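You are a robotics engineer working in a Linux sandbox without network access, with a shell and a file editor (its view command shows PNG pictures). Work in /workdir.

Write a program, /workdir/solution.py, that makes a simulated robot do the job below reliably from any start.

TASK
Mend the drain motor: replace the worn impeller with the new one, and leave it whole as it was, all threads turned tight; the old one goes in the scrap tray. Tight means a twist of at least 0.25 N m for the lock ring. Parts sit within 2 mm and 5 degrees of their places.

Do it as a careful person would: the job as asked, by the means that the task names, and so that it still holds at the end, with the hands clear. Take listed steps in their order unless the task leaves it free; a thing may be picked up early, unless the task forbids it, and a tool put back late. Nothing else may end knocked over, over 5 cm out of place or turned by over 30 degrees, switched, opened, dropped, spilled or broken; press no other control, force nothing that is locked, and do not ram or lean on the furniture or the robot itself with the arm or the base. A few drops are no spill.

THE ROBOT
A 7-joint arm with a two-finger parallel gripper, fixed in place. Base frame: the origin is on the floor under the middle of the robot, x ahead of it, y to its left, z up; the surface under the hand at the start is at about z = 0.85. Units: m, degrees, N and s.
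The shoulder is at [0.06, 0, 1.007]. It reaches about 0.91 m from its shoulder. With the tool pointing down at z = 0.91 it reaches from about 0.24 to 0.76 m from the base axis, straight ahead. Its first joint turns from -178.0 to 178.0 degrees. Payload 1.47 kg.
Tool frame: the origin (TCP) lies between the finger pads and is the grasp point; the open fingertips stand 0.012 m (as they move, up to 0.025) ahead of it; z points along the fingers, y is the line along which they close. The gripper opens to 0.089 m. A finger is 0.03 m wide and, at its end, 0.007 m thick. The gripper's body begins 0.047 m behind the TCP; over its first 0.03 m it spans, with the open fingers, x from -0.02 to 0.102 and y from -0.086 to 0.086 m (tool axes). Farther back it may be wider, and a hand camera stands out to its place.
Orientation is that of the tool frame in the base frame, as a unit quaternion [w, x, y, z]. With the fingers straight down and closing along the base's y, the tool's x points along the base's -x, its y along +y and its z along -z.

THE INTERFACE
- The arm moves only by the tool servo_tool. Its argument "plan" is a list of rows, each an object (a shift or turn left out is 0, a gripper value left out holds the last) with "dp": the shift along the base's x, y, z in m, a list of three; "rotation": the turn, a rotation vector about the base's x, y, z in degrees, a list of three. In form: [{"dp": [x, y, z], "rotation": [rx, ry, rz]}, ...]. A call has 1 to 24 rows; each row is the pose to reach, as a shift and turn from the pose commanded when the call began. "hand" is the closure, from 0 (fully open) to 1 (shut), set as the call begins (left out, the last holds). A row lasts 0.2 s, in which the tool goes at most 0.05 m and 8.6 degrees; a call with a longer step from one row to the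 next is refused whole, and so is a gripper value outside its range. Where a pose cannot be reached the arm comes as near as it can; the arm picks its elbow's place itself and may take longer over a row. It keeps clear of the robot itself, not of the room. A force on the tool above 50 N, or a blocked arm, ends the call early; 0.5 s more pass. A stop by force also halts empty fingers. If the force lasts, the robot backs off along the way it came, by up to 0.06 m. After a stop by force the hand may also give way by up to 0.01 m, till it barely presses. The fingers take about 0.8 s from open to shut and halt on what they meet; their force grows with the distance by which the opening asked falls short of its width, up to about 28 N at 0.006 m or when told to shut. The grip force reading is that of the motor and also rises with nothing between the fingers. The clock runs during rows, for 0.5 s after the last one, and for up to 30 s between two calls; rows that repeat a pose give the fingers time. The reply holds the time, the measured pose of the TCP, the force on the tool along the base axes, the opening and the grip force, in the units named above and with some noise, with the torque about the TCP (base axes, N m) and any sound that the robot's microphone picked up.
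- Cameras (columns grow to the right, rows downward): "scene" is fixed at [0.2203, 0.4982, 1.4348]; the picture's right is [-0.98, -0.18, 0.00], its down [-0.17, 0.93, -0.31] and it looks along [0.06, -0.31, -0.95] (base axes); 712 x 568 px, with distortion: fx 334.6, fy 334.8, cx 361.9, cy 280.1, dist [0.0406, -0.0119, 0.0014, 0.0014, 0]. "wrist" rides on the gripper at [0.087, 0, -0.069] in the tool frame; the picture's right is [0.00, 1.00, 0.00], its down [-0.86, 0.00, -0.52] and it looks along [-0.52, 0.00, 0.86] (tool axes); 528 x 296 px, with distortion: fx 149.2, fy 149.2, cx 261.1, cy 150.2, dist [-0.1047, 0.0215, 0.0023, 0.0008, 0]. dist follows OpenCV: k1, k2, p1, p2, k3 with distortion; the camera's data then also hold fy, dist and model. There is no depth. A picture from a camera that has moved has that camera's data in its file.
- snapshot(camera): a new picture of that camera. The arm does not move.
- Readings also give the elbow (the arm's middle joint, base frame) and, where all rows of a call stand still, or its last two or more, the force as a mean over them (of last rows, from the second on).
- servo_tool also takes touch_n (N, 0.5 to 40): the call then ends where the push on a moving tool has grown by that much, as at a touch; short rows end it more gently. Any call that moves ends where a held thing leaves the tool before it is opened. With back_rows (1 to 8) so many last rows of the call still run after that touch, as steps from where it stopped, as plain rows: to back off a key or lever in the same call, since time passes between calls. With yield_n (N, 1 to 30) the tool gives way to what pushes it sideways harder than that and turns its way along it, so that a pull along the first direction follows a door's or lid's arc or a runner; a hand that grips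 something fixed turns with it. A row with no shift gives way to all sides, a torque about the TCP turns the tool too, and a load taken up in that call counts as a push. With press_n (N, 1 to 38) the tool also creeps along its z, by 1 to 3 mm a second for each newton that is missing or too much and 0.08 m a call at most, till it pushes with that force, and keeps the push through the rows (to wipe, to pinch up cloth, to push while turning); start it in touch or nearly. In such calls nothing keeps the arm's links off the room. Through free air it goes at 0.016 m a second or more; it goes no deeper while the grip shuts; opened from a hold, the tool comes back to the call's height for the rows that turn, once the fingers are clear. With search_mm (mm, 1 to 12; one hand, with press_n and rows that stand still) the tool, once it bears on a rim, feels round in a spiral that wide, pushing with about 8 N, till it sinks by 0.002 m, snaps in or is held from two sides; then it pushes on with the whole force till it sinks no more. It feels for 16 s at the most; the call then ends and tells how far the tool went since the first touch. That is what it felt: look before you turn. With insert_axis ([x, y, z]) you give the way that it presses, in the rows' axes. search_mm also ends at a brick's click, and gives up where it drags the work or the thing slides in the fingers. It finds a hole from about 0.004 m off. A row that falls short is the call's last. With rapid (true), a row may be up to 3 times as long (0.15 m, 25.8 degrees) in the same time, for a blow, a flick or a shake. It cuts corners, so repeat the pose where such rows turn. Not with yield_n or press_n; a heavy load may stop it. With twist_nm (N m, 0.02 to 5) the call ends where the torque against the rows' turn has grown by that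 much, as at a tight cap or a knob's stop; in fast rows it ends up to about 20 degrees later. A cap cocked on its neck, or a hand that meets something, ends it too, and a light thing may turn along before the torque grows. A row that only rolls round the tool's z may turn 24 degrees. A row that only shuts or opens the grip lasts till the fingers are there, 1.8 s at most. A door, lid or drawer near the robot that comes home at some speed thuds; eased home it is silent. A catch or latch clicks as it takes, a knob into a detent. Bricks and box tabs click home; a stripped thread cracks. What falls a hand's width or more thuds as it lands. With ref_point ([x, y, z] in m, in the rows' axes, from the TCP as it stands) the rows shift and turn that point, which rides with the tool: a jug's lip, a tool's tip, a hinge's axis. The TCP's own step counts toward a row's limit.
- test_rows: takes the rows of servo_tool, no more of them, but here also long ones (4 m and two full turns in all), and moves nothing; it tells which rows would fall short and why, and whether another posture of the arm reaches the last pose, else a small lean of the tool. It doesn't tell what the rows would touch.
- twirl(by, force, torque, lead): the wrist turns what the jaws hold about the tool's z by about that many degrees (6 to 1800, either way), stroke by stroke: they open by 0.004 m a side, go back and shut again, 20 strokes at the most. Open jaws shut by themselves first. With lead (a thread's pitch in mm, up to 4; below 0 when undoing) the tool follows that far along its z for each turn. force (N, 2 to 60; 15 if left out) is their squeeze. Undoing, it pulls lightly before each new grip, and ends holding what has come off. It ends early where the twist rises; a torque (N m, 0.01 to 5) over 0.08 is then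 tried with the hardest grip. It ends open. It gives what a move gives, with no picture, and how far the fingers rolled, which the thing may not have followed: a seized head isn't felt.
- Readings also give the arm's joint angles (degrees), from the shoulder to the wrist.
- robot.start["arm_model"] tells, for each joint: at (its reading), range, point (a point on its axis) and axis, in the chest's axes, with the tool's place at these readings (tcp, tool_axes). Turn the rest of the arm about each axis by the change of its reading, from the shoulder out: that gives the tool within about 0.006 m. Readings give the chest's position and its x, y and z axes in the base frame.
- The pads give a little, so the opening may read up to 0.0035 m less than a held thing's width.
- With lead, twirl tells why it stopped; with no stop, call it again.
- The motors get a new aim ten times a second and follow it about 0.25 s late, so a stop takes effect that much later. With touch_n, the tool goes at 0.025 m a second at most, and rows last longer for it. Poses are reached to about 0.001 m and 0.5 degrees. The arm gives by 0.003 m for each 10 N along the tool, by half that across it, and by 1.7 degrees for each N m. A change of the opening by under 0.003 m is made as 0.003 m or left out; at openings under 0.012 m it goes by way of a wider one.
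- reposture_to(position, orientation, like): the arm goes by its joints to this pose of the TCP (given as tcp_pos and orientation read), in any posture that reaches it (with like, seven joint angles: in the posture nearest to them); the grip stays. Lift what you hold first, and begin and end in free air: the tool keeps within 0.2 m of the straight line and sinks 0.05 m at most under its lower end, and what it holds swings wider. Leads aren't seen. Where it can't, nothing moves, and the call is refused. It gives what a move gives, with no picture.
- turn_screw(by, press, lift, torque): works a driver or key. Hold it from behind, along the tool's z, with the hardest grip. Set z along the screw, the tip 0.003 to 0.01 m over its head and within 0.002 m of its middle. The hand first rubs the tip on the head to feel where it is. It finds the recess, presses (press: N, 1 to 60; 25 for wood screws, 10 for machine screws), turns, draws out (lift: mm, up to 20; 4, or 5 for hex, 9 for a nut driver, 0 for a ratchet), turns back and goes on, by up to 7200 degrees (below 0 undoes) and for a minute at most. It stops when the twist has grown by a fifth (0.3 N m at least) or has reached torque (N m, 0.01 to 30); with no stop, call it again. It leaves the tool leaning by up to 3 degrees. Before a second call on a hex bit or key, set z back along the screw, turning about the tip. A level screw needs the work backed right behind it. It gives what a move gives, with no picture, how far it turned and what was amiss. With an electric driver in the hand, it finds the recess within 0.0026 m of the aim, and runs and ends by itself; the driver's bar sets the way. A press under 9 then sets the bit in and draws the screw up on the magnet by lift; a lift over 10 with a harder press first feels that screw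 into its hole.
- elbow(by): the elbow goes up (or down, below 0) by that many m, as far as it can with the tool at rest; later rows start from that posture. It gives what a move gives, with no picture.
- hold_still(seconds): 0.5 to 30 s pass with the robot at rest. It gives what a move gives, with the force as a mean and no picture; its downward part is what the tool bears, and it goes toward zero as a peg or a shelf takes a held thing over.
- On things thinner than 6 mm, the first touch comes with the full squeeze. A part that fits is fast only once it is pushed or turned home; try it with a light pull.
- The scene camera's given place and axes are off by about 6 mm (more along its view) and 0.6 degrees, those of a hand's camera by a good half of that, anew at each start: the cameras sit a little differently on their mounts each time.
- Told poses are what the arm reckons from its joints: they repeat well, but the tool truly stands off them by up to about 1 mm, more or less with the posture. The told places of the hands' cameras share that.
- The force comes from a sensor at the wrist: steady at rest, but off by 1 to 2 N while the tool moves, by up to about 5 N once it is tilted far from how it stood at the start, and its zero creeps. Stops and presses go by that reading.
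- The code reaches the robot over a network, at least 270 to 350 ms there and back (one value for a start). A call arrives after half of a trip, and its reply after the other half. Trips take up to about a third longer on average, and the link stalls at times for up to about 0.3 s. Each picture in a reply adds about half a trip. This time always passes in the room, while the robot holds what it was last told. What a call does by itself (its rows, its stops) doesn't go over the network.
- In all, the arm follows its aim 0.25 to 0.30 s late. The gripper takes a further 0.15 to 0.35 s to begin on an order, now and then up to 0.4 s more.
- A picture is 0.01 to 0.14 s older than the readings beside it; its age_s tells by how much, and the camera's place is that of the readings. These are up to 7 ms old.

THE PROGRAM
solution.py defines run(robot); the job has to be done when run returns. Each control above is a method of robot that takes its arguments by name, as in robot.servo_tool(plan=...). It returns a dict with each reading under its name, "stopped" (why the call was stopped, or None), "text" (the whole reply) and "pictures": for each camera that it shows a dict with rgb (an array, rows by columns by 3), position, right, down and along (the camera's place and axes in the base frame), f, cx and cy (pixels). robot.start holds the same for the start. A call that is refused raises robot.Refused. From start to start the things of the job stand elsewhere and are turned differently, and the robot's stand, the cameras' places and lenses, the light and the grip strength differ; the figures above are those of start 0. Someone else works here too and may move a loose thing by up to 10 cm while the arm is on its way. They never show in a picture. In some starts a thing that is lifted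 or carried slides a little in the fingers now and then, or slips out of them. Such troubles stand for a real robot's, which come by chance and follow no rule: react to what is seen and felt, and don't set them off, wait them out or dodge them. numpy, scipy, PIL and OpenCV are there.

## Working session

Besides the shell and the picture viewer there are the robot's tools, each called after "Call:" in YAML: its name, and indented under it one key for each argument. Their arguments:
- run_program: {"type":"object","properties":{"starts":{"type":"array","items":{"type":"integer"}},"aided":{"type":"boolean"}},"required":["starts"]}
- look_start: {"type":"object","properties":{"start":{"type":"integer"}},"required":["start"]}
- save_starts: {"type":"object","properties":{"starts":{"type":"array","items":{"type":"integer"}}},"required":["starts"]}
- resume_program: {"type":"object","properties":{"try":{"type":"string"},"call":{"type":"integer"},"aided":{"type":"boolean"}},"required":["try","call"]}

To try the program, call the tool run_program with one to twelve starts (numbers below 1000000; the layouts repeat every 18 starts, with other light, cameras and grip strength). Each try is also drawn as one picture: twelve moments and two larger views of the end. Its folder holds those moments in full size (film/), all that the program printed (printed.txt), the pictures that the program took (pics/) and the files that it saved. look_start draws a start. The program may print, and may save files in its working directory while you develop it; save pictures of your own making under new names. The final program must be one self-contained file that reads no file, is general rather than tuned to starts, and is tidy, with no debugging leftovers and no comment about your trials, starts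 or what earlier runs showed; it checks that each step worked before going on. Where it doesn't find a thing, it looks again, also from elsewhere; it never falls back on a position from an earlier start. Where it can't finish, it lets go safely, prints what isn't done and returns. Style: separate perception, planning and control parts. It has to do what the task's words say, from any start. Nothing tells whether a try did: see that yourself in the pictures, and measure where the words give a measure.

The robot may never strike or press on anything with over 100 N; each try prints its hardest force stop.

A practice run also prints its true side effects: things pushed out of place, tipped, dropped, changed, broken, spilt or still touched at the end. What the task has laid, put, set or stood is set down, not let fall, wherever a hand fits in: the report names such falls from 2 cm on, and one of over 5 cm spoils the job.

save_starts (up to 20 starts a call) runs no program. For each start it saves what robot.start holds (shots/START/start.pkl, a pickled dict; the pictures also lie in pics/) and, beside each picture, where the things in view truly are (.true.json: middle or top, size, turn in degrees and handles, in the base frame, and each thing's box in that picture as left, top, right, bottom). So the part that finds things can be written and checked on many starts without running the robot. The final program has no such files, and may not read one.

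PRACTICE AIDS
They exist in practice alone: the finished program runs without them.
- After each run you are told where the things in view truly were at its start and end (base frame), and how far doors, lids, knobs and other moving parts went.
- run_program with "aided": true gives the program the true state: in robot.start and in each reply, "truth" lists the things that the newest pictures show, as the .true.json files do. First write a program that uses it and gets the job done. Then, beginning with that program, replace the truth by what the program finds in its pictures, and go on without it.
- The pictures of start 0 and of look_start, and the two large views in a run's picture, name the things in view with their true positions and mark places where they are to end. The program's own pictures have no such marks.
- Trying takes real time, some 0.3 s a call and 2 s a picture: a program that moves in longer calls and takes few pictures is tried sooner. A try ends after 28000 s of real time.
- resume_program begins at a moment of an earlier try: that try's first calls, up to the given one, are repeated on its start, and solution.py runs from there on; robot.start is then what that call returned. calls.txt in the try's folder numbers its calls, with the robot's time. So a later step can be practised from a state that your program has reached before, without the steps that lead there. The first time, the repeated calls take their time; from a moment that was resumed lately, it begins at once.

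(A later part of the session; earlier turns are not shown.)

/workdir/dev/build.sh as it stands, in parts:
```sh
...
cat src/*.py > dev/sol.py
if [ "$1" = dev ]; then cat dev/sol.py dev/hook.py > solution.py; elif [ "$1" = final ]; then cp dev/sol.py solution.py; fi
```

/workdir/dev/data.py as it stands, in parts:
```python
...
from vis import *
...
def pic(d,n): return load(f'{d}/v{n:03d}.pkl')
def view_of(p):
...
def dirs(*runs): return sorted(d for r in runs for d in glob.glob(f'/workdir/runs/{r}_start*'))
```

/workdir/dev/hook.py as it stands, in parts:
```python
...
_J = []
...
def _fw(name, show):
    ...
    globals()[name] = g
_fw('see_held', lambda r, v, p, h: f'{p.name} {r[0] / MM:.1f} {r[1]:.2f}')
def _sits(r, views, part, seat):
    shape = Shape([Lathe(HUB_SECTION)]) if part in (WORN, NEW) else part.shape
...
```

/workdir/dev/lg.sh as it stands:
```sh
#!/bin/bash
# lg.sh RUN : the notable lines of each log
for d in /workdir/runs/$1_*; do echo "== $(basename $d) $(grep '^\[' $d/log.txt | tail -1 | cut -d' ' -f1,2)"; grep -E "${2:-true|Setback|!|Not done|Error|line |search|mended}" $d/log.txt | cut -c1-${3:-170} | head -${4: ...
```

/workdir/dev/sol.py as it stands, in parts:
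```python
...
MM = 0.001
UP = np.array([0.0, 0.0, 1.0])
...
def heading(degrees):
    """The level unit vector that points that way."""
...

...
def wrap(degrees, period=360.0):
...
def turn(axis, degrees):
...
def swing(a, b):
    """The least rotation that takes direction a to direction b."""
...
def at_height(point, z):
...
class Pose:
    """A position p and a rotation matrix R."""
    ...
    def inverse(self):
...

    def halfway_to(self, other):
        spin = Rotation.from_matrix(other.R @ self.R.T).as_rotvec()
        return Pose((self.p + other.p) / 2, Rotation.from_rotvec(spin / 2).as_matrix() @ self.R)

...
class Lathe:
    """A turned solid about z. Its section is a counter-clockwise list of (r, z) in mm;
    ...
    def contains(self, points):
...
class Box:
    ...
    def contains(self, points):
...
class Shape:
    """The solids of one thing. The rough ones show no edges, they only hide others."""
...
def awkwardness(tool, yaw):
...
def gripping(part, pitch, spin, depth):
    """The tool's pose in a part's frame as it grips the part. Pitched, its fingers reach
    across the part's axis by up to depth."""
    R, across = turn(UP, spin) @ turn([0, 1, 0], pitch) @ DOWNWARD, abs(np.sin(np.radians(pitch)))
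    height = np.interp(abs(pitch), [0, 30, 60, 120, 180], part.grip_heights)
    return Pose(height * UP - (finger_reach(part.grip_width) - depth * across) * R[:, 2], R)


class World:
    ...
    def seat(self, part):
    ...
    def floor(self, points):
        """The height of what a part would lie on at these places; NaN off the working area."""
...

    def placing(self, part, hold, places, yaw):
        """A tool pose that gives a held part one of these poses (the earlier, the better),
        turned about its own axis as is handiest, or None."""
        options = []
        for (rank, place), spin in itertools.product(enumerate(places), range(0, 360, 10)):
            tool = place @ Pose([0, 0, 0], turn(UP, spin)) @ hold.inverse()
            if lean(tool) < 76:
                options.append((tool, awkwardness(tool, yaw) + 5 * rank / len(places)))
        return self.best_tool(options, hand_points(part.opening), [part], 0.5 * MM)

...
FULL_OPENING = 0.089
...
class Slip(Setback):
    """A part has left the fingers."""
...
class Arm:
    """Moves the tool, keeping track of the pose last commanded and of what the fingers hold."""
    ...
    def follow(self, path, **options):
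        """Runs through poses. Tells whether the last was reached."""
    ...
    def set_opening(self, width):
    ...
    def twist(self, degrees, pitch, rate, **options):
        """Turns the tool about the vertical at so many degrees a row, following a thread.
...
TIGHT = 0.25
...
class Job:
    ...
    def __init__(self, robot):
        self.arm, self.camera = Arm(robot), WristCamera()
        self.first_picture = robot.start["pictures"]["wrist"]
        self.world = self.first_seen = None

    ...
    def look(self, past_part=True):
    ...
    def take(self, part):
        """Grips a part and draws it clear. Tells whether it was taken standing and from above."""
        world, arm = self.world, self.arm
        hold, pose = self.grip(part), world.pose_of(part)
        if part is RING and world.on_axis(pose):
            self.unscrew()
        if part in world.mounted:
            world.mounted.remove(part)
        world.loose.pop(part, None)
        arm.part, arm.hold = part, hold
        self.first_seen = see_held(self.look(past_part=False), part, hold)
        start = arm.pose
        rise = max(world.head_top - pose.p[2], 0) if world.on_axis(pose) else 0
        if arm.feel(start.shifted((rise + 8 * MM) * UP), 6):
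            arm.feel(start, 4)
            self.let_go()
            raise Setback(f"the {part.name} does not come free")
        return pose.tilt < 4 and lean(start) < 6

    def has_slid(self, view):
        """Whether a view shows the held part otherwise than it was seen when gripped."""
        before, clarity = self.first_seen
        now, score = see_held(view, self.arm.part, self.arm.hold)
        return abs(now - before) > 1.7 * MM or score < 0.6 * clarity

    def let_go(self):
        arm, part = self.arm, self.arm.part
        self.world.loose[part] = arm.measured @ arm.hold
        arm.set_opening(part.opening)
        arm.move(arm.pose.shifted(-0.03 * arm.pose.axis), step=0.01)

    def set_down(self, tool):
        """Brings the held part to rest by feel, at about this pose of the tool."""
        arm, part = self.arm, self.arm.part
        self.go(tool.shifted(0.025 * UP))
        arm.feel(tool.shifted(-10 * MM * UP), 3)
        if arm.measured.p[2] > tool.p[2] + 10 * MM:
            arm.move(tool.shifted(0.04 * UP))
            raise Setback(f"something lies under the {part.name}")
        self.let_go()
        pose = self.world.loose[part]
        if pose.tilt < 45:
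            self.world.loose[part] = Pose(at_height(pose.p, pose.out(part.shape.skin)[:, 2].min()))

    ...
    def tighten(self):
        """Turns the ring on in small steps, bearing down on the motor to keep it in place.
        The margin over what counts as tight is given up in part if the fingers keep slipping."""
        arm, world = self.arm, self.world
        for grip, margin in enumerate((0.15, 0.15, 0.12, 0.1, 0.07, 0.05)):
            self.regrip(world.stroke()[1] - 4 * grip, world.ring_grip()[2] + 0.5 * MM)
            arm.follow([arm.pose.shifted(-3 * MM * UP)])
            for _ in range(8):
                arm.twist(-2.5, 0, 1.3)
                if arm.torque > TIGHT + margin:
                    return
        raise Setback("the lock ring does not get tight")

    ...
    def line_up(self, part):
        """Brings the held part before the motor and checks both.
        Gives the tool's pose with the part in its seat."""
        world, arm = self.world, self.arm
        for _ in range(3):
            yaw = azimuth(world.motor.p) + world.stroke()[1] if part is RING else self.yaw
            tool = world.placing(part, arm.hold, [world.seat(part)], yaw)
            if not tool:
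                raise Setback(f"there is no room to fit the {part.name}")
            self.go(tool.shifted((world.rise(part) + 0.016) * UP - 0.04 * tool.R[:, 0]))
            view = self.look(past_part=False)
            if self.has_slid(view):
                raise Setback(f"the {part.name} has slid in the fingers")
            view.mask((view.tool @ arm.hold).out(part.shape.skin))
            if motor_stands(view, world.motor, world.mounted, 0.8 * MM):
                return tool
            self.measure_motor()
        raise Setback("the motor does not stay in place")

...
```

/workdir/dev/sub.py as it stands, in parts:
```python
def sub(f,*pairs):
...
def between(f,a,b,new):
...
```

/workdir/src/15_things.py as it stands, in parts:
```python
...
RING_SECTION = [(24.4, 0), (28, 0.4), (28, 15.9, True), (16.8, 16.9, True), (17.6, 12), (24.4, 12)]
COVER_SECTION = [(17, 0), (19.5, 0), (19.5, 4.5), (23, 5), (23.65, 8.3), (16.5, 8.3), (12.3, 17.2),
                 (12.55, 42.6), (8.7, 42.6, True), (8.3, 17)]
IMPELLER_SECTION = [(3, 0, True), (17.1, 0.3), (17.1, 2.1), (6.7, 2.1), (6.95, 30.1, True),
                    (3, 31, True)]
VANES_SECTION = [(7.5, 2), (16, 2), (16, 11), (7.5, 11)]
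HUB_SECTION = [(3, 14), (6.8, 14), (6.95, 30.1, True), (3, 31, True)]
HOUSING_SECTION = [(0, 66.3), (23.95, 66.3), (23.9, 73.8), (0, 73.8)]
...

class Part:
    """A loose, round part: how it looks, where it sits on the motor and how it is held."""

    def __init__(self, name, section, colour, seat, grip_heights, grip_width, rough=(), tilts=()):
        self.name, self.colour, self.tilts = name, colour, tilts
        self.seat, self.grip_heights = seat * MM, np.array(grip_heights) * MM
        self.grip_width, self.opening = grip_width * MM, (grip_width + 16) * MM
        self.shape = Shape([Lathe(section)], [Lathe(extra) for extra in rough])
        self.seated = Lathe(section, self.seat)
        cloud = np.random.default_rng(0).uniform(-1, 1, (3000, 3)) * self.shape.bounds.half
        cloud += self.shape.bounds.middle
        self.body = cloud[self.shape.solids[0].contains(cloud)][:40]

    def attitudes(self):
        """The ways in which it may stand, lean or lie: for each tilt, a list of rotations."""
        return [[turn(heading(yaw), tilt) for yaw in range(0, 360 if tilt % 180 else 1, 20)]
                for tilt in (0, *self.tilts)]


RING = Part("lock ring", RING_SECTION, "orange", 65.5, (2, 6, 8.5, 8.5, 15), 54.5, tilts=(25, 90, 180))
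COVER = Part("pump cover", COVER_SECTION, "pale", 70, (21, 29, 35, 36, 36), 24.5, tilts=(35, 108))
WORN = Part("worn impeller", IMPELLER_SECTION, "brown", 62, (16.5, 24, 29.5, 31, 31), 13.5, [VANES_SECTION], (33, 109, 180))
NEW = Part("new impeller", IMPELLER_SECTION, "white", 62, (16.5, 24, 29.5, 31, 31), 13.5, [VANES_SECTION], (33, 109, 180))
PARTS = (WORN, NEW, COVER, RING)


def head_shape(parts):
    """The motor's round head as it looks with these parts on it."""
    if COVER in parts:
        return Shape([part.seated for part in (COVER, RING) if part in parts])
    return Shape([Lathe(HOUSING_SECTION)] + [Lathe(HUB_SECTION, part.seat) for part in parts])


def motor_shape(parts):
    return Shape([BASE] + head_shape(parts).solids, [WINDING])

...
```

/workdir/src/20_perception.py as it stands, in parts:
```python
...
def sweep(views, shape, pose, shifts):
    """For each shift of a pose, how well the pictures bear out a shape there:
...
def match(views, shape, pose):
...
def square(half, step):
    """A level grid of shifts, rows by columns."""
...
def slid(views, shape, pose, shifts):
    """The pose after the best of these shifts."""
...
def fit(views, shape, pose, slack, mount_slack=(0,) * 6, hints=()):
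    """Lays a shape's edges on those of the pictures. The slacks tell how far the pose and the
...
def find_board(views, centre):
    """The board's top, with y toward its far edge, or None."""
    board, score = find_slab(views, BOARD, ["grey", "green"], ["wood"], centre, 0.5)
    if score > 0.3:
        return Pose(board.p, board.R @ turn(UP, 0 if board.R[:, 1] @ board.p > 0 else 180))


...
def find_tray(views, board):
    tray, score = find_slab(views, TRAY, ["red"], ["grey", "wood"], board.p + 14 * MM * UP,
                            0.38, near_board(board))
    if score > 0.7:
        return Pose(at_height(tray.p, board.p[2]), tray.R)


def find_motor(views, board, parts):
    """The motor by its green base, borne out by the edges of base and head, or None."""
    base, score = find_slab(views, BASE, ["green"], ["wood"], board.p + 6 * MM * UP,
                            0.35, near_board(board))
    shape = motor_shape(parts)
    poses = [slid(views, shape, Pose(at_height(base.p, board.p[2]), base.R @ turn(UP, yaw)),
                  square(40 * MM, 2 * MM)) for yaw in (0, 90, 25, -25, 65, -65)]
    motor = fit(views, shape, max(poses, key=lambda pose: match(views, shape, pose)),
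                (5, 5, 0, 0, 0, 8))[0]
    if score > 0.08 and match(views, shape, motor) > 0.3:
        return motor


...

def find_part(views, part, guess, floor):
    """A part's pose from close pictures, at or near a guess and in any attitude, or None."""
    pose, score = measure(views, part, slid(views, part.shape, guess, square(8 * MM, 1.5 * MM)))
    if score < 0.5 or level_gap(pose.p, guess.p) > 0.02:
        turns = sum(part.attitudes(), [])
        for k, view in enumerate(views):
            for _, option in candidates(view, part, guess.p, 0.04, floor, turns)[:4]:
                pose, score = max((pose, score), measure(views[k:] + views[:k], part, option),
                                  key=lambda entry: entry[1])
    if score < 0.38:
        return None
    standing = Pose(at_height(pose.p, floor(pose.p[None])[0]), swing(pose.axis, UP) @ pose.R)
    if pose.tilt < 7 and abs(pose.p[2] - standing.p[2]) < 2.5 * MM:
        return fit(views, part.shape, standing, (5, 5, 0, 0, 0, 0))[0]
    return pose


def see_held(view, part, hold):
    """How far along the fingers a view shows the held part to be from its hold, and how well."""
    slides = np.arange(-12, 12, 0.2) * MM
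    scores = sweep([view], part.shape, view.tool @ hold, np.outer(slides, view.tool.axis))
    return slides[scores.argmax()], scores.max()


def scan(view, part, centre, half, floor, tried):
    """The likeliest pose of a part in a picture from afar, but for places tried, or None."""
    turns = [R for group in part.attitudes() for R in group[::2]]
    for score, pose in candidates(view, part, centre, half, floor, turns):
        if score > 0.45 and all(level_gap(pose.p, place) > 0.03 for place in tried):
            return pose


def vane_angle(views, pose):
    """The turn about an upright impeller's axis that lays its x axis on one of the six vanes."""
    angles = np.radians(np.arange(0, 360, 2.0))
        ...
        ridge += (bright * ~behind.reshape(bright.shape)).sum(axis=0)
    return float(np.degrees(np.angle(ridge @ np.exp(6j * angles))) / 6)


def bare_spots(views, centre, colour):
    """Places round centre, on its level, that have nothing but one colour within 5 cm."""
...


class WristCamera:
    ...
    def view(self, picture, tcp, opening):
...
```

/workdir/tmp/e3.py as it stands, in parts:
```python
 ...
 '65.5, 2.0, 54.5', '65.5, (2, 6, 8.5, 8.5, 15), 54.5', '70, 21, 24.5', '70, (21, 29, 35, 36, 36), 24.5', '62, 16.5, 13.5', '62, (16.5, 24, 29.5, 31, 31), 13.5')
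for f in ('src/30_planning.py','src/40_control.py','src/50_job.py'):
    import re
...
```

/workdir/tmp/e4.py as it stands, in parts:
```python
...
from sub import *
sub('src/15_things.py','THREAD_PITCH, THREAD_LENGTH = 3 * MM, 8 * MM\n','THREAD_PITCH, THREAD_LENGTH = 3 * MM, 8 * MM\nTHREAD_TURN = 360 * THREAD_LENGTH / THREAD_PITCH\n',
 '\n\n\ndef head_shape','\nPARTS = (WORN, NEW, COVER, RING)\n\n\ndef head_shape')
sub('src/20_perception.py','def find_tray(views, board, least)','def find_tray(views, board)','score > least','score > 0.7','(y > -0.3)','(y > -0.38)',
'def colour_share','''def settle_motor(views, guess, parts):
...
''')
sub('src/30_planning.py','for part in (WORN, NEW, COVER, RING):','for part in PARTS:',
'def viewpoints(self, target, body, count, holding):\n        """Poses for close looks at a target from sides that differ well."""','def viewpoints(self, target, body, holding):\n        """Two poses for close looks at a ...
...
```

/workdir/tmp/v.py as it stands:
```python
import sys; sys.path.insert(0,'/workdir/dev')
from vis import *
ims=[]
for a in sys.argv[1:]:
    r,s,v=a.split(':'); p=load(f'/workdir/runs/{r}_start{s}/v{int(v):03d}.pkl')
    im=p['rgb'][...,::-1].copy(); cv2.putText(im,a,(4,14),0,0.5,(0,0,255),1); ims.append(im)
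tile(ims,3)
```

```bash
cd /workdir; cat > tmp/t7.py <<'EOF'
import sys; sys.path.insert(0,'/workdir/dev')
from data import *
for d in dirs('018','019'):
    out=[]
    for l in open(d+'/log.txt'):
        m=re.match(r"\[\d+s v(\d+)\] locate \['new impeller'\] new impel \[(.*?)\] tilt 0/0",l)
        if m:
            n=int(m[1]); ps=[pic(d,n-1),pic(d,n)]; vs=[view_of(p) for p in ps]; t=ps[1]['truth']['new impeller']
            pose=Pose(np.array(t['centre'])-NEW.shape.bounds.middle+np.array(m[2].split(),float)*MM)
            out.append(round(wrap(vane_angle(vs,pose)-t['yaw'],60),1))
    print(d[-11:],out)
EOF
python3 tmp/t7.py; grep -h -E "see_held|sits|find_part" runs/019_*/log.txt | sort | awk '{k=$1" "$2" "$3; a[k]=a[k]" |"; for(i=4;i<=NF;i++) a[k]=a[k]" "$i} END{for(k in a) print k":"a[k]}' | cut -c1-420; grep -h tighten runs/019_*/log.txt | awk '{printf "%s ", $2}'
```

```text
018_start10 [0.9, -0.2]
018_start11 [3.0, 2.4]
018_start12 []
018_start13 []
018_start14 []
018_start15 [-0.7]
018_start16 [2.0, 2.0]
018_start17 [4.5, -0.8]
019_start12 [2.0, 3.1]
019_start13 [2.7, 3.1]
019_start14 [2.4, 4.3]
019_start20 [1.8]
019_start21 [-0.2]
019_start23 [2.1, 2.1, 4.2]
sits new impeller: | True [ 0.07 0.01 -0.17] 2.2 0.70 | True [ 0.07 0.17 -0.63] 1.3 0.71 | True [ 0.1 0.22 -0.3 ] 1.1 0.74 | True [-0.05 -0.04 -0.41] 1.0 0.68 | True [-0.06 0.22 -0.24] 1.2 0.77 | True [-0.07 0.26 -0.18] 1.2 0.71
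see_held new impeller: | -0.0 0.67 | -0.4 0.53 | -0.4 0.57 | -0.4 0.57 | -0.4 0.63 | -0.4 0.67 | -0.4 0.68 | -0.6 0.72 | -3.4 0.52 | 0.2 0.62 | 0.2 0.69 | 0.2 0.71 | 0.2 0.78 | 0.4 0.63 | 0.4 0.64
sits lock ring: | True [ 0.21 -0.08 -0.41] 0.8 0.55 | True [-0.02 -0.34 0.38] 1.2 0.55 | True [-0.11 -0.2 0.42] 0.6 0.55 | True [-0.12 -0.15 -0.01] 0.4 0.56 | True [-0.14 0.14 0.29] 0.5 0.56 | True [-0.23 0.05 0.26] 1.0 0.56
see_held pump cover: | -0.0 0.73 | -0.0 0.75 | -0.0 0.82 | -0.2 0.66 | -0.2 0.73 | -0.2 0.75 | -0.6 0.69 | -0.6 0.79 | -0.6 0.81 | 0.2 0.67 | 0.2 0.75 | 0.2 0.75 | 0.2 0.83 | 0.4 0.72 | 0.4 0.73 | 0.4 0.78 | 0.4 0.83 | 0.6 0.78
see_held worn impeller: | -0.0 0.34 | -0.2 0.35 | -1.2 0.26 | -5.4 0.26 | 0.4 0.31 | 0.6 0.38
find_part new impeller: | score 0.68 | score 0.71 | score 0.72 | score 0.73 | score 0.73 | score 0.74 | score 0.76 | score 0.76 | score 0.78 | score 0.78 | score 0.79 | score 0.79 | score 0.80 | score 0.81
sits pump cover: | True [ 0.01 -0. -0.04] 0.2 0.81 | True [ 0.02 -0.03 -0.08] 0.2 0.79 | True [ 0.06 -0.04 -0.21] 0.2 0.83 | True [ 0.16 -0.09 -0.43] 0.3 0.84 | True [ 0.18 -0.02 -0.49] 0.1 0.82 | True [-0.05 0.01 0.18] 0.1 0.84
see_held lock ring: | -0.0 0.75 | -0.0 0.79 | -0.2 0.66 | -0.2 0.72 | -0.2 0.82 | -0.4 0.65 | -0.4 0.73 | -0.4 0.85 | -0.4 0.85 | -0.4 0.86 | -0.6 0.84 | -1.2 0.45 | -2.2 0.42 | 0.2 0.43 | 0.2 0.77 | 0.6 0.44 | 0.6 0.44 | 0.8 0.40
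find_part lock ring: | score 0.84 | score 0.89 | score 0.90 | score 0.90 | score 0.91 | score 0.93
find_part worn impeller: | score 0.64 | score 0.65 | score 0.66 | score 0.66 | score 0.66 | score 0.66 | score 0.67 | score 0.67 | score 0.68 | score 0.68 | score 0.68 | score 0.69
find_part pump cover: | score 0.80 | score 0.81 | score 0.81 | score 0.81 | score 0.81 | score 0.83
find_part None : |
0.21 0.27 0.36 0.64 0.27 0.37 0.56 0.16 0.29 0.42 0.26 0.35 0.44 0.17 0.27 0.25 0.2 0.4 0.63 0.19 0.35 0.68 
```

```bash
cd /workdir; cat > tmp/e5.py <<'EOF'
import sys; sys.path.insert(0,'/workdir/dev')
from sub import *
between('src/20_perception.py','def see_held','def scan','''def has_slid(view, part, hold):
    """Whether a view shows the held part higher or lower between the fingers than its hold."""
    slides = np.arange(-12, 12, 0.2) * MM
    scores = sweep([view], part.shape, view.tool @ hold, np.outer(slides, view.tool.axis))
    return scores.max() > 0.3 and abs(slides[scores.argmax()]) > 1.8 * MM


''')
s=open('/workdir/src/20_perception.py').read()
i=s.index('def vane_angle'); j=s.index('def bare_spots'); fn=s[i:j]; s=s[:i]+s[j:]
fn=fn.replace('''return float(np.degrees(np.angle(ridge @ np.exp(6j * angles))) / 6)''','''return float(np.degrees(np.angle(ridge @ np.exp(6j * angles))) / 6) - VANE_SWEEP''')
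s=s.replace('def find_part(',fn+'def find_part(')
open('/workdir/src/20_perception.py','w').write(s)
sub('src/20_perception.py','''    standing = Pose(at_height(pose.p, floor(pose.p[None])[0]), swing(pose.axis, UP) @ pose.R)
    if pose.tilt < 7 and abs(pose.p[2] - standing.p[2]) < 2.5 * MM:
        return fit(views, part.shape, standing, (5, 5, 0, 0, 0, 0))[0]
    return pose
''','''    ground = floor(pose.p[None])[0]
    if pose.tilt < 7 and abs(pose.p[2] - ground) < 2.5 * MM:
        pose = fit(views, part.shape, pose.stood_at(ground), (5, 5, 0, 0, 0, 0))[0]
        if part is NEW:
            pose = pose.spun(vane_angle(views, pose))
    return pose
''','if score < 0.38:','if score < 0.45:','if score < 0.5 or','if score < 0.55 or')
sub('src/10_geometry.py','''    def halfway_to''','''    def spun(self, degrees):
        return Pose(self.p, self.R @ turn(UP, degrees))

    def stood_at(self, z):
        return Pose(at_height(self.p, z), swing(self.axis, UP) @ self.R)

    def halfway_to''')
sub('src/20_perception.py','Pose(board.p, board.R @ turn(UP, 0 if board.R[:, 1] @ board.p > 0 else 180))','board.spun(0 if board.R[:, 1] @ board.p > 0 else 180)',
 'Pose(at_height(tray.p, board.p[2]), tray.R)','tray.stood_at(board.p[2])',
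 '''slid(views, shape, Pose(at_height(base.p, board.p[2]), base.R @ turn(UP, yaw)),
                  square(40 * MM, 2 * MM)) for yaw in (0, 90, 25, -25, 65, -65)]''','''slid(views, shape, base.stood_at(board.p[2]).spun(yaw), square(40 * MM, 2 * MM))
             for yaw in (0, 90, 25, -25, 65, -65)]''')
between('src/15_things.py','class Part','def head_shape','''class Part:
    """A loose, round part. Its seat is its height on the motor, and it looks the same again
    after a turn by period. The fingertips go to grip_heights on its axis for each of the
    GRIP_PITCHES. Besides standing, it may come to rest at any of the tilts."""

    def __init__(self, name, colour, section, seat, period, grip_width, grip_heights, tilts,
                 rough=()):
        self.name, self.colour, self.period, self.tilts = name, colour, period, tilts
        self.seat, self.grip_heights = seat * MM, np.array(grip_heights) * MM
        self.grip_width, self.opening = grip_width * MM, (grip_width + 16) * MM
        self.shape = Shape([Lathe(section)], [Lathe(extra) for extra in rough])
        self.seated = Lathe(section, self.seat)
        cloud = np.random.default_rng(0).uniform(-1, 1, (3000, 3)) * self.shape.bounds.half
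        cloud += self.shape.bounds.middle
        self.body = cloud[self.shape.solids[0].contains(cloud)][:40]

    def attitudes(self):
        """The ways in which it may stand, lean or lie: for each tilt, a list of rotations."""
        return [[turn(heading(yaw), tilt) for yaw in range(0, 360 if tilt % 180 else 1, 20)]
                for tilt in (0, *self.tilts)]


GRIP_PITCHES = (0, 30, 60, 120, 180)
RING = Part("lock ring", "orange", RING_SECTION, seat=65.5, period=10, grip_width=54.5,
            grip_heights=(2, 6, 8.5, 8.5, 15), tilts=(25, 90, 180))
COVER = Part("pump cover", "pale", COVER_SECTION, seat=70, period=360, grip_width=24.5,
             grip_heights=(21, 29, 35, 36, 36), tilts=(35, 108))
WORN, NEW = (Part(name, colour, IMPELLER_SECTION, seat=62, period=60, grip_width=13.5,
                  grip_heights=(16.5, 24, 29.5, 31, 31), tilts=(33, 109, 180),
                  rough=[VANES_SECTION])
             for name, colour in (("worn impeller", "brown"), ("new impeller", "white")))
PARTS = (WORN, NEW, COVER, RING)


''')
sub('src/15_things.py','HUB_SECTION = [','VANE_SWEEP = 2\nHUB_SECTION = [')
sub('src/30_planning.py','[0, 30, 60, 120, 180], part.grip','GRIP_PITCHES, part.grip',
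 'def placing(self, part, hold, places, yaw):','def placing(self, part, hold, places, yaw, period=10):',
 'turned about its own axis as is handiest, or None."""','turned about its own axis as is handiest, best by a multiple of the period; or None."""',
 'tool = place @ Pose([0, 0, 0], turn(UP, spin)) @ hold.inverse()','tool = place.spun(spin) @ hold.inverse()',
 'options.append((tool, awkwardness(tool, yaw) + 5 * rank / len(places)))','''options.append((tool, awkwardness(tool, yaw) + 5 * rank / len(places)
                                + 8 * (spin % period > 0)))''')
between('src/50_job.py','    def has_slid','    def let_go','')
sub('src/50_job.py','self.world = self.first_seen = None','self.world = None',
 '        self.first_seen = see_held(self.look(past_part=False), part, hold)\n','',
 'if self.has_slid(view):','if has_slid(view, part, arm.hold):',
 '[world.seat(part)], yaw)','[world.seat(part)], yaw, part.period)',
 'Pose(at_height(pose.p, pose.out(part.shape.skin)[:, 2].min()))','pose.stood_at(pose.out(part.shape.skin)[:, 2].min())',
 '''            for _ in range(8):
                arm.twist(-2.5, 0, 1.3)
''','''            for _ in range(10):
                arm.twist(-2.5 if arm.torque < TIGHT else -1.7, 0, 1.3)
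''','(0.15, 0.15, 0.12, 0.1, 0.07, 0.05)','(0.14, 0.14, 0.12, 0.1, 0.07, 0.05)')
sub('dev/hook.py',"_fw('see_held', lambda r, v, p, h: f'{p.name} {r[0] / MM:.1f} {r[1]:.2f}')\n","")
sub('dev/build.sh','cat dev/sol.py dev/hook.py > solution.py;','cat dev/sol.py dev/hook.py ${2:+dev/$2.py} > solution.py;')
EOF
python3 tmp/e5.py; cat > dev/drops.py <<'EOF'

# practice only: lets go of carried parts now and then, to exercise the recovery
_rng = np.random.default_rng(int(_time.time() * 1000) % 2**31)
_D = {'left': 3, 'armed': None, 'last': None}
_travel = Arm.travel
def _dropping_travel(self, path):
    if self.part is not _D['last']:
        _D['last'] = self.part
        _D['armed'] = _rng.uniform(0, 0.28) if self.part and _D['left'] and _rng.random() < 0.4 else None
    if self.part and _D['armed'] is not None:
        prev = self.pose
        for k, pose in enumerate(path):
            _D['armed'] -= np.linalg.norm(pose.p - prev.p); prev = pose
            if _D['armed'] < 0:
                _D['armed'] = None; _D['left'] -= 1
                if k: self.follow(path[:k])
                part, hold = self.part, self.hold
                self.part = None
                self.follow(path[k:k + 3], hand=float(1 - (part.grip_width + 0.012) / FULL_OPENING))
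                self.set_opening(0)
                print('   ! drop', part.name, np.round((self.measured @ hold).p - _J[0].world.motor.p, 3))
                raise Slip(part, self.measured @ hold)
    _travel(self, path)
Arm.travel = _dropping_travel
EOF
dev/build.sh dev drops; python3 dev/names.py
```

```text
undefined set()
unused []
long [413, 784, 864, 922, 947]
```

Call:
run_program:
  starts: [1,3,4,6,7,8]
  aided: true

```text
start 1: the program ran to its end; ended at 1073 s after 472 calls; force stops 0; side effects: none; picture: runs/020_start1/film.png
truly, at the start (base frame, m): drain motor body middle [0.423, 0.233, 0.901], turned -44.0 degrees; new impeller middle [0.357, 0.333, 0.876], turned 161.0 degrees; pump cover middle [0.423, 0.233, 0.952], turned -44.0 degrees; lock ring middle [0.423, 0.233, 0.935], turned -44.0 degrees; scrap top [0.573, 0.124, 0.865], turned -45.0 degrees; scrap tray middle [0.573, 0.124, 0.872], turned -45.0 degrees; button blank middle [0.735, -0.085, 0.859], turned -45.0 degrees
truly, at the end (base frame, m): drain motor body middle [0.423, 0.233, 0.901], turned -43.0 degrees; new impeller middle [0.327, 0.342, 0.876], turned 162.0 degrees; pump cover middle [0.269, 0.181, 0.871], turned -48.0 degrees; lock ring middle [0.424, 0.053, 0.858], turned 143.0 degrees; worn impeller middle [0.575, 0.123, 0.88], turned -18.0 degrees; scrap top [0.573, 0.124, 0.865], turned -45.0 degrees; drain motor board middle [0.408, 0.287, 0.855], turned -45.0 degrees; scrap tray middle [0.573, 0.124, 0.872], turned -45.0 degrees; leaflet middle [0.436, 0.507, 0.997], turned -45.0 degrees; button press lever middle [0.703, 0.348, 1.142], turned to -0.0 degrees (shut 0.0, open 45.0); press ram middle [0.686, 0.375, 0.998],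 slid to -0.0 (shut 0.0, open 0.052)
truly, parts that move: button press lever turns from 0 (shut) to 45 (open) degrees: -0 at the start, -0 to -0 on the way, -0 at the end; press ram slides from 0 (shut) to 52 (open) mm: -0 at the start, -0 to -0 on the way, -0 at the end; ultrasonic timer turns from 0 (shut) to 270 (open) degrees: 0 at the start, 0 to 0 on the way, 0 at the end
Not done: fit the new impeller; fit the pump cover; fit and tighten the lock ring; check that the worn impeller is still in the tray; move the hand clear.

start 3: the program ran to its end; ended at 698 s after 295 calls; force stops 0; side effects: none; picture: runs/020_start3/film.png
truly, at the start (base frame, m): drain motor body middle [0.347, 0.47, 0.901], turned -48.0 degrees; new impeller middle [0.266, 0.388, 0.876], turned 3.0 degrees; pump cover middle [0.347, 0.47, 0.952], turned -48.0 degrees; lock ring middle [0.347, 0.47, 0.935], turned -48.0 degrees; worn impeller middle [0.347, 0.47, 0.938], turned -48.0 degrees; scrap top [0.514, 0.271, 0.865], turned -45.0 degrees; laundry brush middle [0.056, 0.665, 0.871], turned -35.0 degrees; drain motor board middle [0.35, 0.435, 0.855], turned -45.0 degrees; leaflet middle [0.365, 0.648, 0.997], turned -45.0 degrees
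truly, at the end (base frame, m): drain motor body middle [0.347, 0.47, 0.901], turned -48.0 degrees; new impeller middle [0.31, 0.384, 0.874], turned 34.0 degrees; pump cover middle [0.277, 0.291, 0.871], turned -40.0 degrees; lock ring middle [0.407, 0.339, 0.869], turned 147.0 degrees; worn impeller middle [0.516, 0.272, 0.88], turned 19.0 degrees; scrap top [0.514, 0.271, 0.865], turned -45.0 degrees; drain motor board middle [0.35, 0.435, 0.855], turned -45.0 degrees; scrap tray middle [0.514, 0.271, 0.872], turned -45.0 degrees; leaflet middle [0.365, 0.648, 0.997], turned -45.0 degrees; button press lever middle [0.632, 0.489, 1.142], turned to -0.0 degrees (shut 0.0, open 45.0)
truly, parts that move: button press lever turns from 0 (shut) to 45 (open) degrees: -0 at the start, -0 to -0 on the way, -0 at the end; press ram slides from 0 (shut) to 52 (open) mm: -0 at the start, -0 to -0 on the way, -0 at the end; ultrasonic timer turns from 0 (shut) to 270 (open) degrees: 0 at the start, 0 to 0 on the way, 0 at the end
Not done: fit the new impeller; fit the pump cover; fit and tighten the lock ring; check that the worn impeller is still in the tray; move the hand clear.

start 4: the program ran to its end; ended at 904 s after 380 calls; force stops 0; side effects: dp worn was dropped, not set down; picture: runs/020_start4/film.png
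truly, at the start (base frame, m): drain motor body middle [0.4, 0.369, 0.901], turned -53.0 degrees; new impeller middle [0.512, 0.133, 0.876], turned -90.0 degrees; pump cover middle [0.4, 0.369, 0.952], turned -53.0 degrees; lock ring middle [0.4, 0.369, 0.935], turned -53.0 degrees; scrap top [0.612, 0.258, 0.865], turned -39.0 degrees; leaflet middle [0.471, 0.542, 0.997], turned -45.0 degrees; drain motor board middle [0.443, 0.326, 0.855], turned -43.0 degrees; laundry brush middle [0.162, 0.559, 0.871], turned -35.0 degrees; scrap tray middle [0.612, 0.258, 0.872], turned -39.0 degrees; button press lever middle [0.738, 0.383, 1.142], turned to -0.0 degrees (shut 0.0, open 45.0); press ram middle [0.721, 0.41, 0.998], slid to -0.0 (shut 0.0, open 0.052)
truly, at the end (base frame, m): drain motor body middle [0.401, 0.369, 0.901], turned -53.0 degrees; pump cover middle [0.401, 0.37, 0.952], turned -160.0 degrees; lock ring middle [0.401, 0.369, 0.935], turned 4.0 degrees; worn impeller middle [0.622, 0.241, 0.88], turned -150.0 degrees; scrap top [0.613, 0.258, 0.865], turned -39.0 degrees; drain motor board middle [0.444, 0.326, 0.855], turned -43.0 degrees; leaflet middle [0.471, 0.542, 0.997], turned -45.0 degrees; scrap tray middle [0.613, 0.258, 0.872], turned -39.0 degrees; laundry brush middle [0.162, 0.559, 0.871], turned -35.0 degrees; button press lever middle [0.738, 0.383, 1.142], turned to -0.0 degrees (shut 0.0, open 45.0); press ram middle [0.721, 0.41, 0.998], slid to -0.0 (shut 0.0, open 0.052)
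truly, parts that move: button press lever turns from 0 (shut) to 45 (open) degrees: -0 at the start, -0 to -0 on the way, -0 at the end; press ram slides from 0 (shut) to 52 (open) mm: -0 at the start, -0 to -0 on the way, -0 at the end; ultrasonic timer turns from 0 (shut) to 270 (open) degrees: 0 at the start, 0 to 0 on the way, 0 at the end; printer switch turns from 0 (shut) to 50 (open) degrees: -0 at the start, -0 to -0 on the way, -0 at the end; sealer arm turns from -28 (shut) to 0 (open) degrees: -28 at the start, -28 to -28 on the way, -28 at the end; laundry scale tare button slides from 0 (shut) to 2 (open) mm: -0 at the start, -0 to -0 on the way, -0 at the end
The drain motor is mended.

start 6: the program ran to its end; ended at 856 s after 363 calls; force stops 0; side effects: none; picture: runs/020_start6/film.png
truly, at the start (base frame, m): drain motor body middle [0.381, 0.378, 0.901], turned -66.0 degrees; new impeller middle [0.472, 0.286, 0.876], turned 59.0 degrees; pump cover middle [0.381, 0.378, 0.952], turned -66.0 degrees; lock ring middle [0.381, 0.378, 0.935], turned -66.0 degrees; scrap top [0.534, 0.23, 0.865], turned -47.0 degrees; drain motor board middle [0.374, 0.398, 0.855], turned -47.0 degrees; leaflet middle [0.436, 0.648, 0.997], turned -45.0 degrees; laundry brush middle [0.127, 0.665, 0.871], turned -35.0 degrees; sealer arm middle [0.48, 0.727, 1.021], turned to -28.0 degrees (shut -28.0, open 0.0); scrap tray middle [0.534, 0.23, 0.872], turned -47.0 degrees; sealer heat dial middle [0.517, 0.644, 0.886], turned to 0.0 degrees (shut 0.0, open 240.0)
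truly, at the end (base frame, m): drain motor body middle [0.382, 0.378, 0.901], turned -66.0 degrees; pump cover middle [0.382, 0.379, 0.952], turned 13.0 degrees; lock ring middle [0.382, 0.378, 0.935], turned -12.0 degrees; worn impeller middle [0.535, 0.231, 0.88], turned -79.0 degrees; scrap top [0.534, 0.23, 0.865], turned -47.0 degrees; drain motor board middle [0.374, 0.399, 0.855], turned -47.0 degrees; scrap tray middle [0.534, 0.23, 0.872], turned -47.0 degrees; leaflet middle [0.436, 0.648, 0.997], turned -45.0 degrees; button press lever middle [0.703, 0.489, 1.142], turned to -0.0 degrees (shut 0.0, open 45.0)
truly, parts that move: sealer arm turns from -28 (shut) to 0 (open) degrees: -28 at the start, -28 to -28 on the way, -28 at the end; sealer heat dial turns from 0 (shut) to 240 (open) degrees: 0 at the start, 0 to 0 on the way, 0 at the end; button press lever turns from 0 (shut) to 45 (open) degrees: -0 at the start, -0 to -0 on the way, -0 at the end; press ram slides from 0 (shut) to 52 (open) mm: -0 at the start, -0 to -0 on the way, -0 at the end; ultrasonic timer turns from 0 (shut) to 270 (open) degrees: 0 at the start, 0 to 0 on the way, 0 at the end; printer switch turns from 0 (shut) to 50 (open) degrees: -0 at the start, -0 to -0 on the way, -0 at the end
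The drain motor is mended.

start 7: the program ran to its end; ended at 530 s after 230 calls; force stops 0; side effects: none; picture: runs/020_start7/film.png
truly, at the start (base frame, m): drain motor body middle [0.319, 0.45, 0.901], turned -35.0 degrees; new impeller middle [0.367, 0.27, 0.876], turned -3.0 degrees; pump cover middle [0.319, 0.45, 0.952], turned -35.0 degrees; lock ring middle [0.319, 0.45, 0.935], turned -35.0 degrees; worn impeller middle [0.319, 0.45, 0.938], turned -35.0 degrees; scrap top [0.48, 0.217, 0.865], turned 144.0 degrees; drain motor board middle [0.358, 0.386, 0.855], turned -46.0 degrees; leaflet middle [0.4, 0.613, 0.997], turned -45.0 degrees; laundry brush middle [0.092, 0.629, 0.871], turned -35.0 degrees
truly, at the end (base frame, m): drain motor body middle [0.319, 0.45, 0.901], turned -35.0 degrees; new impeller middle [0.361, 0.393, 0.888], turned 36.0 degrees; pump cover middle [0.193, 0.352, 0.868], turned -39.0 degrees; lock ring middle [0.211, 0.546, 0.869], turned 155.0 degrees; worn impeller middle [0.483, 0.217, 0.88], turned -34.0 degrees; scrap top [0.48, 0.217, 0.865], turned 144.0 degrees; drain motor board middle [0.358, 0.386, 0.855], turned -46.0 degrees; leaflet middle [0.4, 0.613, 0.997], turned -45.0 degrees; scrap tray middle [0.48, 0.217, 0.872], turned 144.0 degrees; laundry brush middle [0.092, 0.629, 0.871], turned -35.0 degrees; sealer arm middle [0.445, 0.692, 1.021], turned to -28.0 degrees (shut -28.0, open 0.0); button press lever middle [0.668, 0.454, 1.142], turned to -0.0 degrees (shut 0.0, open 45.0); press ram middle [0.65, 0.481, 0.998], slid to -0.0 (shut 0.0, open 0.052)
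truly, parts that move: sealer arm turns from -28 (shut) to 0 (open) degrees: -28 at the start, -28 to -28 on the way, -28 at the end; button press lever turns from 0 (shut) to 45 (open) degrees: -0 at the start, -0 to -0 on the way, -0 at the end; press ram slides from 0 (shut) to 52 (open) mm: -0 at the start, -0 to -0 on the way, -0 at the end; ultrasonic timer turns from 0 (shut) to 270 (open) degrees: 0 at the start, 0 to 0 on the way, 0 at the end; printer switch turns from 0 (shut) to 50 (open) degrees: -0 at the start, -0 to -0 on the way, -0 at the end; laundry scale tare button slides from 0 (shut) to 2 (open) mm: -0 at the start, -0 to -0 on the way, -0 at the end
Not done: fit the new impeller; fit the pump cover; fit and tighten the lock ring; check that the worn impeller is still in the tray; move the hand clear.

start 8: the program ran to its end; ended at 644 s after 267 calls; force stops 0; side effects: none; picture: runs/020_start8/film.png
truly, at the start (base frame, m): drain motor body middle [0.411, 0.403, 0.901], turned -50.0 degrees; new impeller middle [0.554, 0.355, 0.876], turned 15.0 degrees; pump cover middle [0.411, 0.403, 0.952], turned -50.0 degrees; lock ring middle [0.411, 0.403, 0.935], turned -50.0 degrees; scrap top [0.561, 0.253, 0.865], turned -46.0 degrees; scrap tray middle [0.561, 0.253, 0.872], turned -46.0 degrees; drain motor board middle [0.401, 0.422, 0.855], turned -46.0 degrees
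truly, at the end (base frame, m): drain motor body middle [0.411, 0.403, 0.901], turned -50.0 degrees; pump cover middle [0.412, 0.404, 0.952], turned 89.0 degrees; lock ring middle [0.411, 0.403, 0.935], turned -1.0 degrees; worn impeller middle [0.563, 0.253, 0.88], turned -50.0 degrees; scrap top [0.561, 0.254, 0.865], turned -46.0 degrees; drain motor board middle [0.401, 0.422, 0.855], turned -46.0 degrees; scrap tray middle [0.561, 0.254, 0.872], turned -46.0 degrees; leaflet middle [0.436, 0.648, 0.997], turned -45.0 degrees; button press lever middle [0.703, 0.489, 1.142], turned to -0.0 degrees (shut 0.0, open 45.0)
truly, parts that move: button press lever turns from 0 (shut) to 45 (open) degrees: -0 at the start, -0 to -0 on the way, -0 at the end; press ram slides from 0 (shut) to 52 (open) mm: -0 at the start, -0 to -0 on the way, -0 at the end; ultrasonic timer turns from 0 (shut) to 270 (open) degrees: 0 at the start, 0 to 0 on the way, 0 at the end
The drain motor is mended.
```

```bash
cd /workdir; dev/lg.sh 020 'true moved|Setback|!|Not done|Error|line |search|mended|False' 130 24 | grep -v "slipped out"
```

```text
== 020_start1 [1067s v134]
   ! drop pump cover [-0.13 -0.06  0.01]
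   ! drop worn impeller [ 0.08 -0.06  0.08]
   true moved worn impeller [ 93. -60. -62.] tilt 0 v 29
   ! drop new impeller [-0.02  0.05  0.1 ]
   true moved new impeller [ 21. -27.   7.] tilt 33 v 45
Setback: the motor does not look as it should.
Setback: the motor does not look as it should.
Setback: the motor does not look as it should.
Setback: the motor does not look as it should.
Setback: the motor does not look as it should.
Setback: the motor does not look as it should.
Setback: the motor does not look as it should.
Not done: fit the new impeller; fit the pump cover; fit and tighten the lock ring; check that the worn impeller is still in the tr
== 020_start3 [689s v76]
   ! drop worn impeller [ 0.05 -0.06  0.09]
   true moved worn impeller [ 110. -107.  -62.] tilt 0 v 24
   ! drop worn impeller [ 0.13 -0.18  0.07]
   true moved worn impeller [ 16. -46.   0.] tilt 0 v 36
   ! drop new impeller [ 0.01 -0.02  0.1 ]
   true moved new impeller [44. -4. -2.] tilt 115 v 51
   sits new impeller False [-1.15  1.36  3.72] 1.7 0.08
Setback: there is no room to grip the new impeller.
Setback: there is no room to grip the new impeller.
Setback: there is no room to grip the new impeller.
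Setback: there is no room to grip the new impeller.
Setback: there is no room to grip the new impeller.
Setback: there is no room to grip the new impeller.
Setback: there is no room to grip the new impeller.
Not done: fit the new impeller; fit the pump cover; fit and tighten the lock ring; check that the worn impeller is still in the tr
== 020_start4 [888s v83]
   ! drop worn impeller [ 0.15 -0.08  0.07]
   true moved worn impeller [127. -69. -62.] tilt 0 v 26
   ! drop worn impeller [ 0.18 -0.11  0.13]
   ! drop pump cover [-0.   -0.09  0.09]
   true moved pump cover [-16.  15.  -3.] tilt 107 v 51
   ! stop servo_tool stopped in row 19: the held thing left the tool; the commanded pose is now the measured one
   ! stop servo_tool stopped in row 7: the held thing left the tool; the commanded pose is now the measured one
   true moved pump cover [27. 13.  0.] tilt 0 v 67
The drain motor is mended.
== 020_start6 [843s v76]
   ! drop lock ring [-0.09  0.1   0.07]
   ! drop lock ring [-0.15 -0.01  0.02]
   ! drop pump cover [-0.07  0.09  0.08]
Setback: the pump cover does not stand yet.
The drain motor is mended.
== 020_start7 [521s v56]
   ! drop pump cover [-0.13 -0.1   0.04]
   ! drop new impeller [ 0.04 -0.02  0.1 ]
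   true moved new impeller [ -6. 123.  12.] tilt 0 v 34
Setback: there is no room to grip the new impeller.
Setback: there is no room to grip the new impeller.
Setback: there is no room to grip the new impeller.
Setback: there is no room to grip the new impeller.
Setback: there is no room to grip the new impeller.
Setback: there is no room to grip the new impeller.
Setback: there is no room to grip the new impeller.
Not done: fit the new impeller; fit the pump cover; fit and tighten the lock ring; check that the worn impeller is still in the tr
== 020_start8 [632s v51]
   ! drop pump cover [-0.11 -0.11  0.01]
The drain motor is mended.
```

```bash
cd /workdir; for a in "1 45" "4 51" "6 50"; do set -- $a; echo == $1; awk -v n=$2 '/^\[/{match($0,/v[0-9]+/); v=substr($0,RSTART+1,RLENGTH-1)+0} v>=n-2' runs/020_start$1/log.txt | sed 's/ yaw .* j\[/ j[/' | cut -c1-140 | grep -v -E "tighten|sits" | head -22; done; python3 tmp/v.py 020:1:45 020:1:47 020:1:49 020:3:51 020:3:53 020:3:54 020:7:34 020:7:35 020:7:36
```

```text
== 1
[430s v43] locate ['new impeller'] new impel [-0.9  0.5  0.5] tilt 0/0 j[38, -2, 11, 126, 1, 57, -156]
[445s v44] take ['new impeller']  j[35, -1, 13, 127, 1, 53, -93]
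   ! drop new impeller [-0.02  0.05  0.1 ]
Setback: the new impeller slipped out of the fingers.
   true moved new impeller [ 21. -27.   7.] tilt 33 v 45
   find_part new impeller score 0.66
[473s v47] locate ['new impeller'] new impel [-1.2  0.5 -0.4] tilt 33/33 j[34, -4, 5, 123, 0, 62, -51]
[473s v47] recover ['']  j[34, -4, 5, 123, 0, 62, -51]
   find_part new impeller score 0.76
[484s v49] locate ['new impeller'] new impel [-1.3  0.6  0. ] tilt 33/33 j[37, -3, 7, 126, 0, 58, -110]
[498s v50] take ['new impeller']  j[43, 4, 18, 124, -36, 66, -60]
   true hold new impeller [-0.78  0.27  0.07] 33 v 51
[513s v51] let_go []  j[30, -39, -31, 154, -21, 62, -125]
   find_part new impeller score 0.66
[524s v53] locate ['new impeller'] new impel [-0.5  0.1  0.5] tilt 0/0 j[13, -34, -15, 155, -10, 59, -56]
[540s v54] take ['new impeller']  j[30, -37, -33, 156, -23, 58, -130]
[570s v61] measure_motor [] drain mot [-0.4  1.3  0. ] tilt 0/0 j[57, -10, -22, 110, -4, 80, -136]
Setback: the motor does not look as it should.
[585s v62] let_go []  j[60, -5, -7, 128, -1, 57, -88]
[593s v63] recover ['']  j[36, -9, -3, 110, -1, 79, -140]
   find_part new impeller score 0.74
[607s v65] locate ['new impeller'] new impel [-0.3  0.4  0.5] tilt 0/0 j[41, -4, 11, 128, 1, 56, -66]
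== 4
[474s v49] locate ['pump cover'] pump cove [-0.2 -0.2  0.9] tilt 0/0 j[46, -20, -10, 143, -4, 56, -151]
[488s v50] take ['pump cover']  j[41, -18, -6, 146, -3, 51, -123]
   ! drop pump cover [-0.   -0.09  0.09]
Setback: the pump cover slipped out of the fingers.
   true moved pump cover [-16.  15.  -3.] tilt 107 v 51
   find_part None
   find_part pump cover score 0.73
[538s v56] locate ['pump cover'] pump cove [0.1 0.1 0.6] tilt 108/107 j[34, -20, 4, 144, 1, 56, -66]
[538s v56] recover ['']  j[34, -20, 4, 144, 1, 56, -66]
   find_part pump cover score 0.73
[545s v58] locate ['pump cover'] pump cove [0.  0.  0.3] tilt 109/107 j[47, -20, -9, 144, -4, 56, -152]
[564s v59] take ['pump cover']  j[22, -27, 15, 158, 15, 41, -20]
   true hold pump cover [-0.5   0.2   0.58] 107 v 60
   ! stop servo_tool stopped in row 19: the held thing left the tool; the commanded pose is now the measured one
Setback: the pump cover slipped out of the fingers.
   find_part pump cover score 0.82
[596s v63] locate ['pump cover'] pump cove [ 0.2 -0.6  0.9] tilt 0/0 j[54, -15, 19, 138, 6, 56, -70]
[596s v63] recover ['']  j[54, -15, 19, 138, 6, 56, -70]
   find_part pump cover score 0.81
[603s v65] locate ['pump cover'] pump cove [ 0.3 -0.6  0.9] tilt 0/0 j[64, -15, 9, 140, 3, 55, -157]
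[618s v66] take ['pump cover']  j[55, -14, 18, 141, 5, 52, -91]
   ! stop servo_tool stopped in row 7: the held thing left the tool; the commanded pose is now the measured one
== 6
[480s v49] measure_motor [] drain mot [-0.3  0.1  0.6] tilt 0/0 j[45, 4, 5, 108, -1, 68, -154]
   find_part pump cover score 0.75
[489s v51] locate ['pump cover'] pump cove [0.3 0.2 0.3] tilt 110/109 j[64, 18, -9, 92, 3, 70, -39]
[504s v52] take ['pump cover']  j[68, 20, -5, 105, -14, 45, -72]
   true hold pump cover [-0.54 -0.07 -0.32] 109 v 53
[518s v53] let_go []  j[80, -9, -10, 152, -160, 35, 148]
   find_part pump cover score 0.86
[532s v55] locate ['pump cover'] pump cove [ 1.4  1.1 -3.6] tilt 5/0 j[79, 9, -15, 111, 3, 60, -157]
[547s v56] take ['pump cover']  j[80, 6, -14, 120, -2, 51, -93]
Setback: the pump cover does not stand yet.
   true hold pump cover [-0.19 -0.36 -4.87] 3 v 57
[559s v57] let_go []  j[78, 21, -14, 96, 6, 64, -97]
[568s v58] recover ['']  j[51, 4, -2, 95, 0, 81, -140]
   find_part pump cover score 0.84
[582s v60] locate ['pump cover'] pump cove [-0.3 -0.4  0.9] tilt 0/0 j[69, 20, -3, 96, 1, 64, -66]
[596s v61] take ['pump cover']  j[67, 21, -1, 98, 0, 61, -94]
[622s v64] measure_motor [] drain mot [-0.1  0.3  0.6] tilt 0/0 j[51, 4, -2, 105, 0, 72, -65]
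   find_part lock ring score 0.85
[631s v66] locate ['lock ring'] lock ring [-0.1 -0.1  0.5] tilt 14/14 j[61, -7, 2, 133, 0, 54, -155]
[646s v67] take ['lock ring']  j[59, -13, 6, 148, -8, 31, -99]
   true hold lock ring [-0.38 -0.31  0.06] 15 v 68
[658s v68] let_go []  j[59, 18, 8, 103, -3, 60, -92]
```

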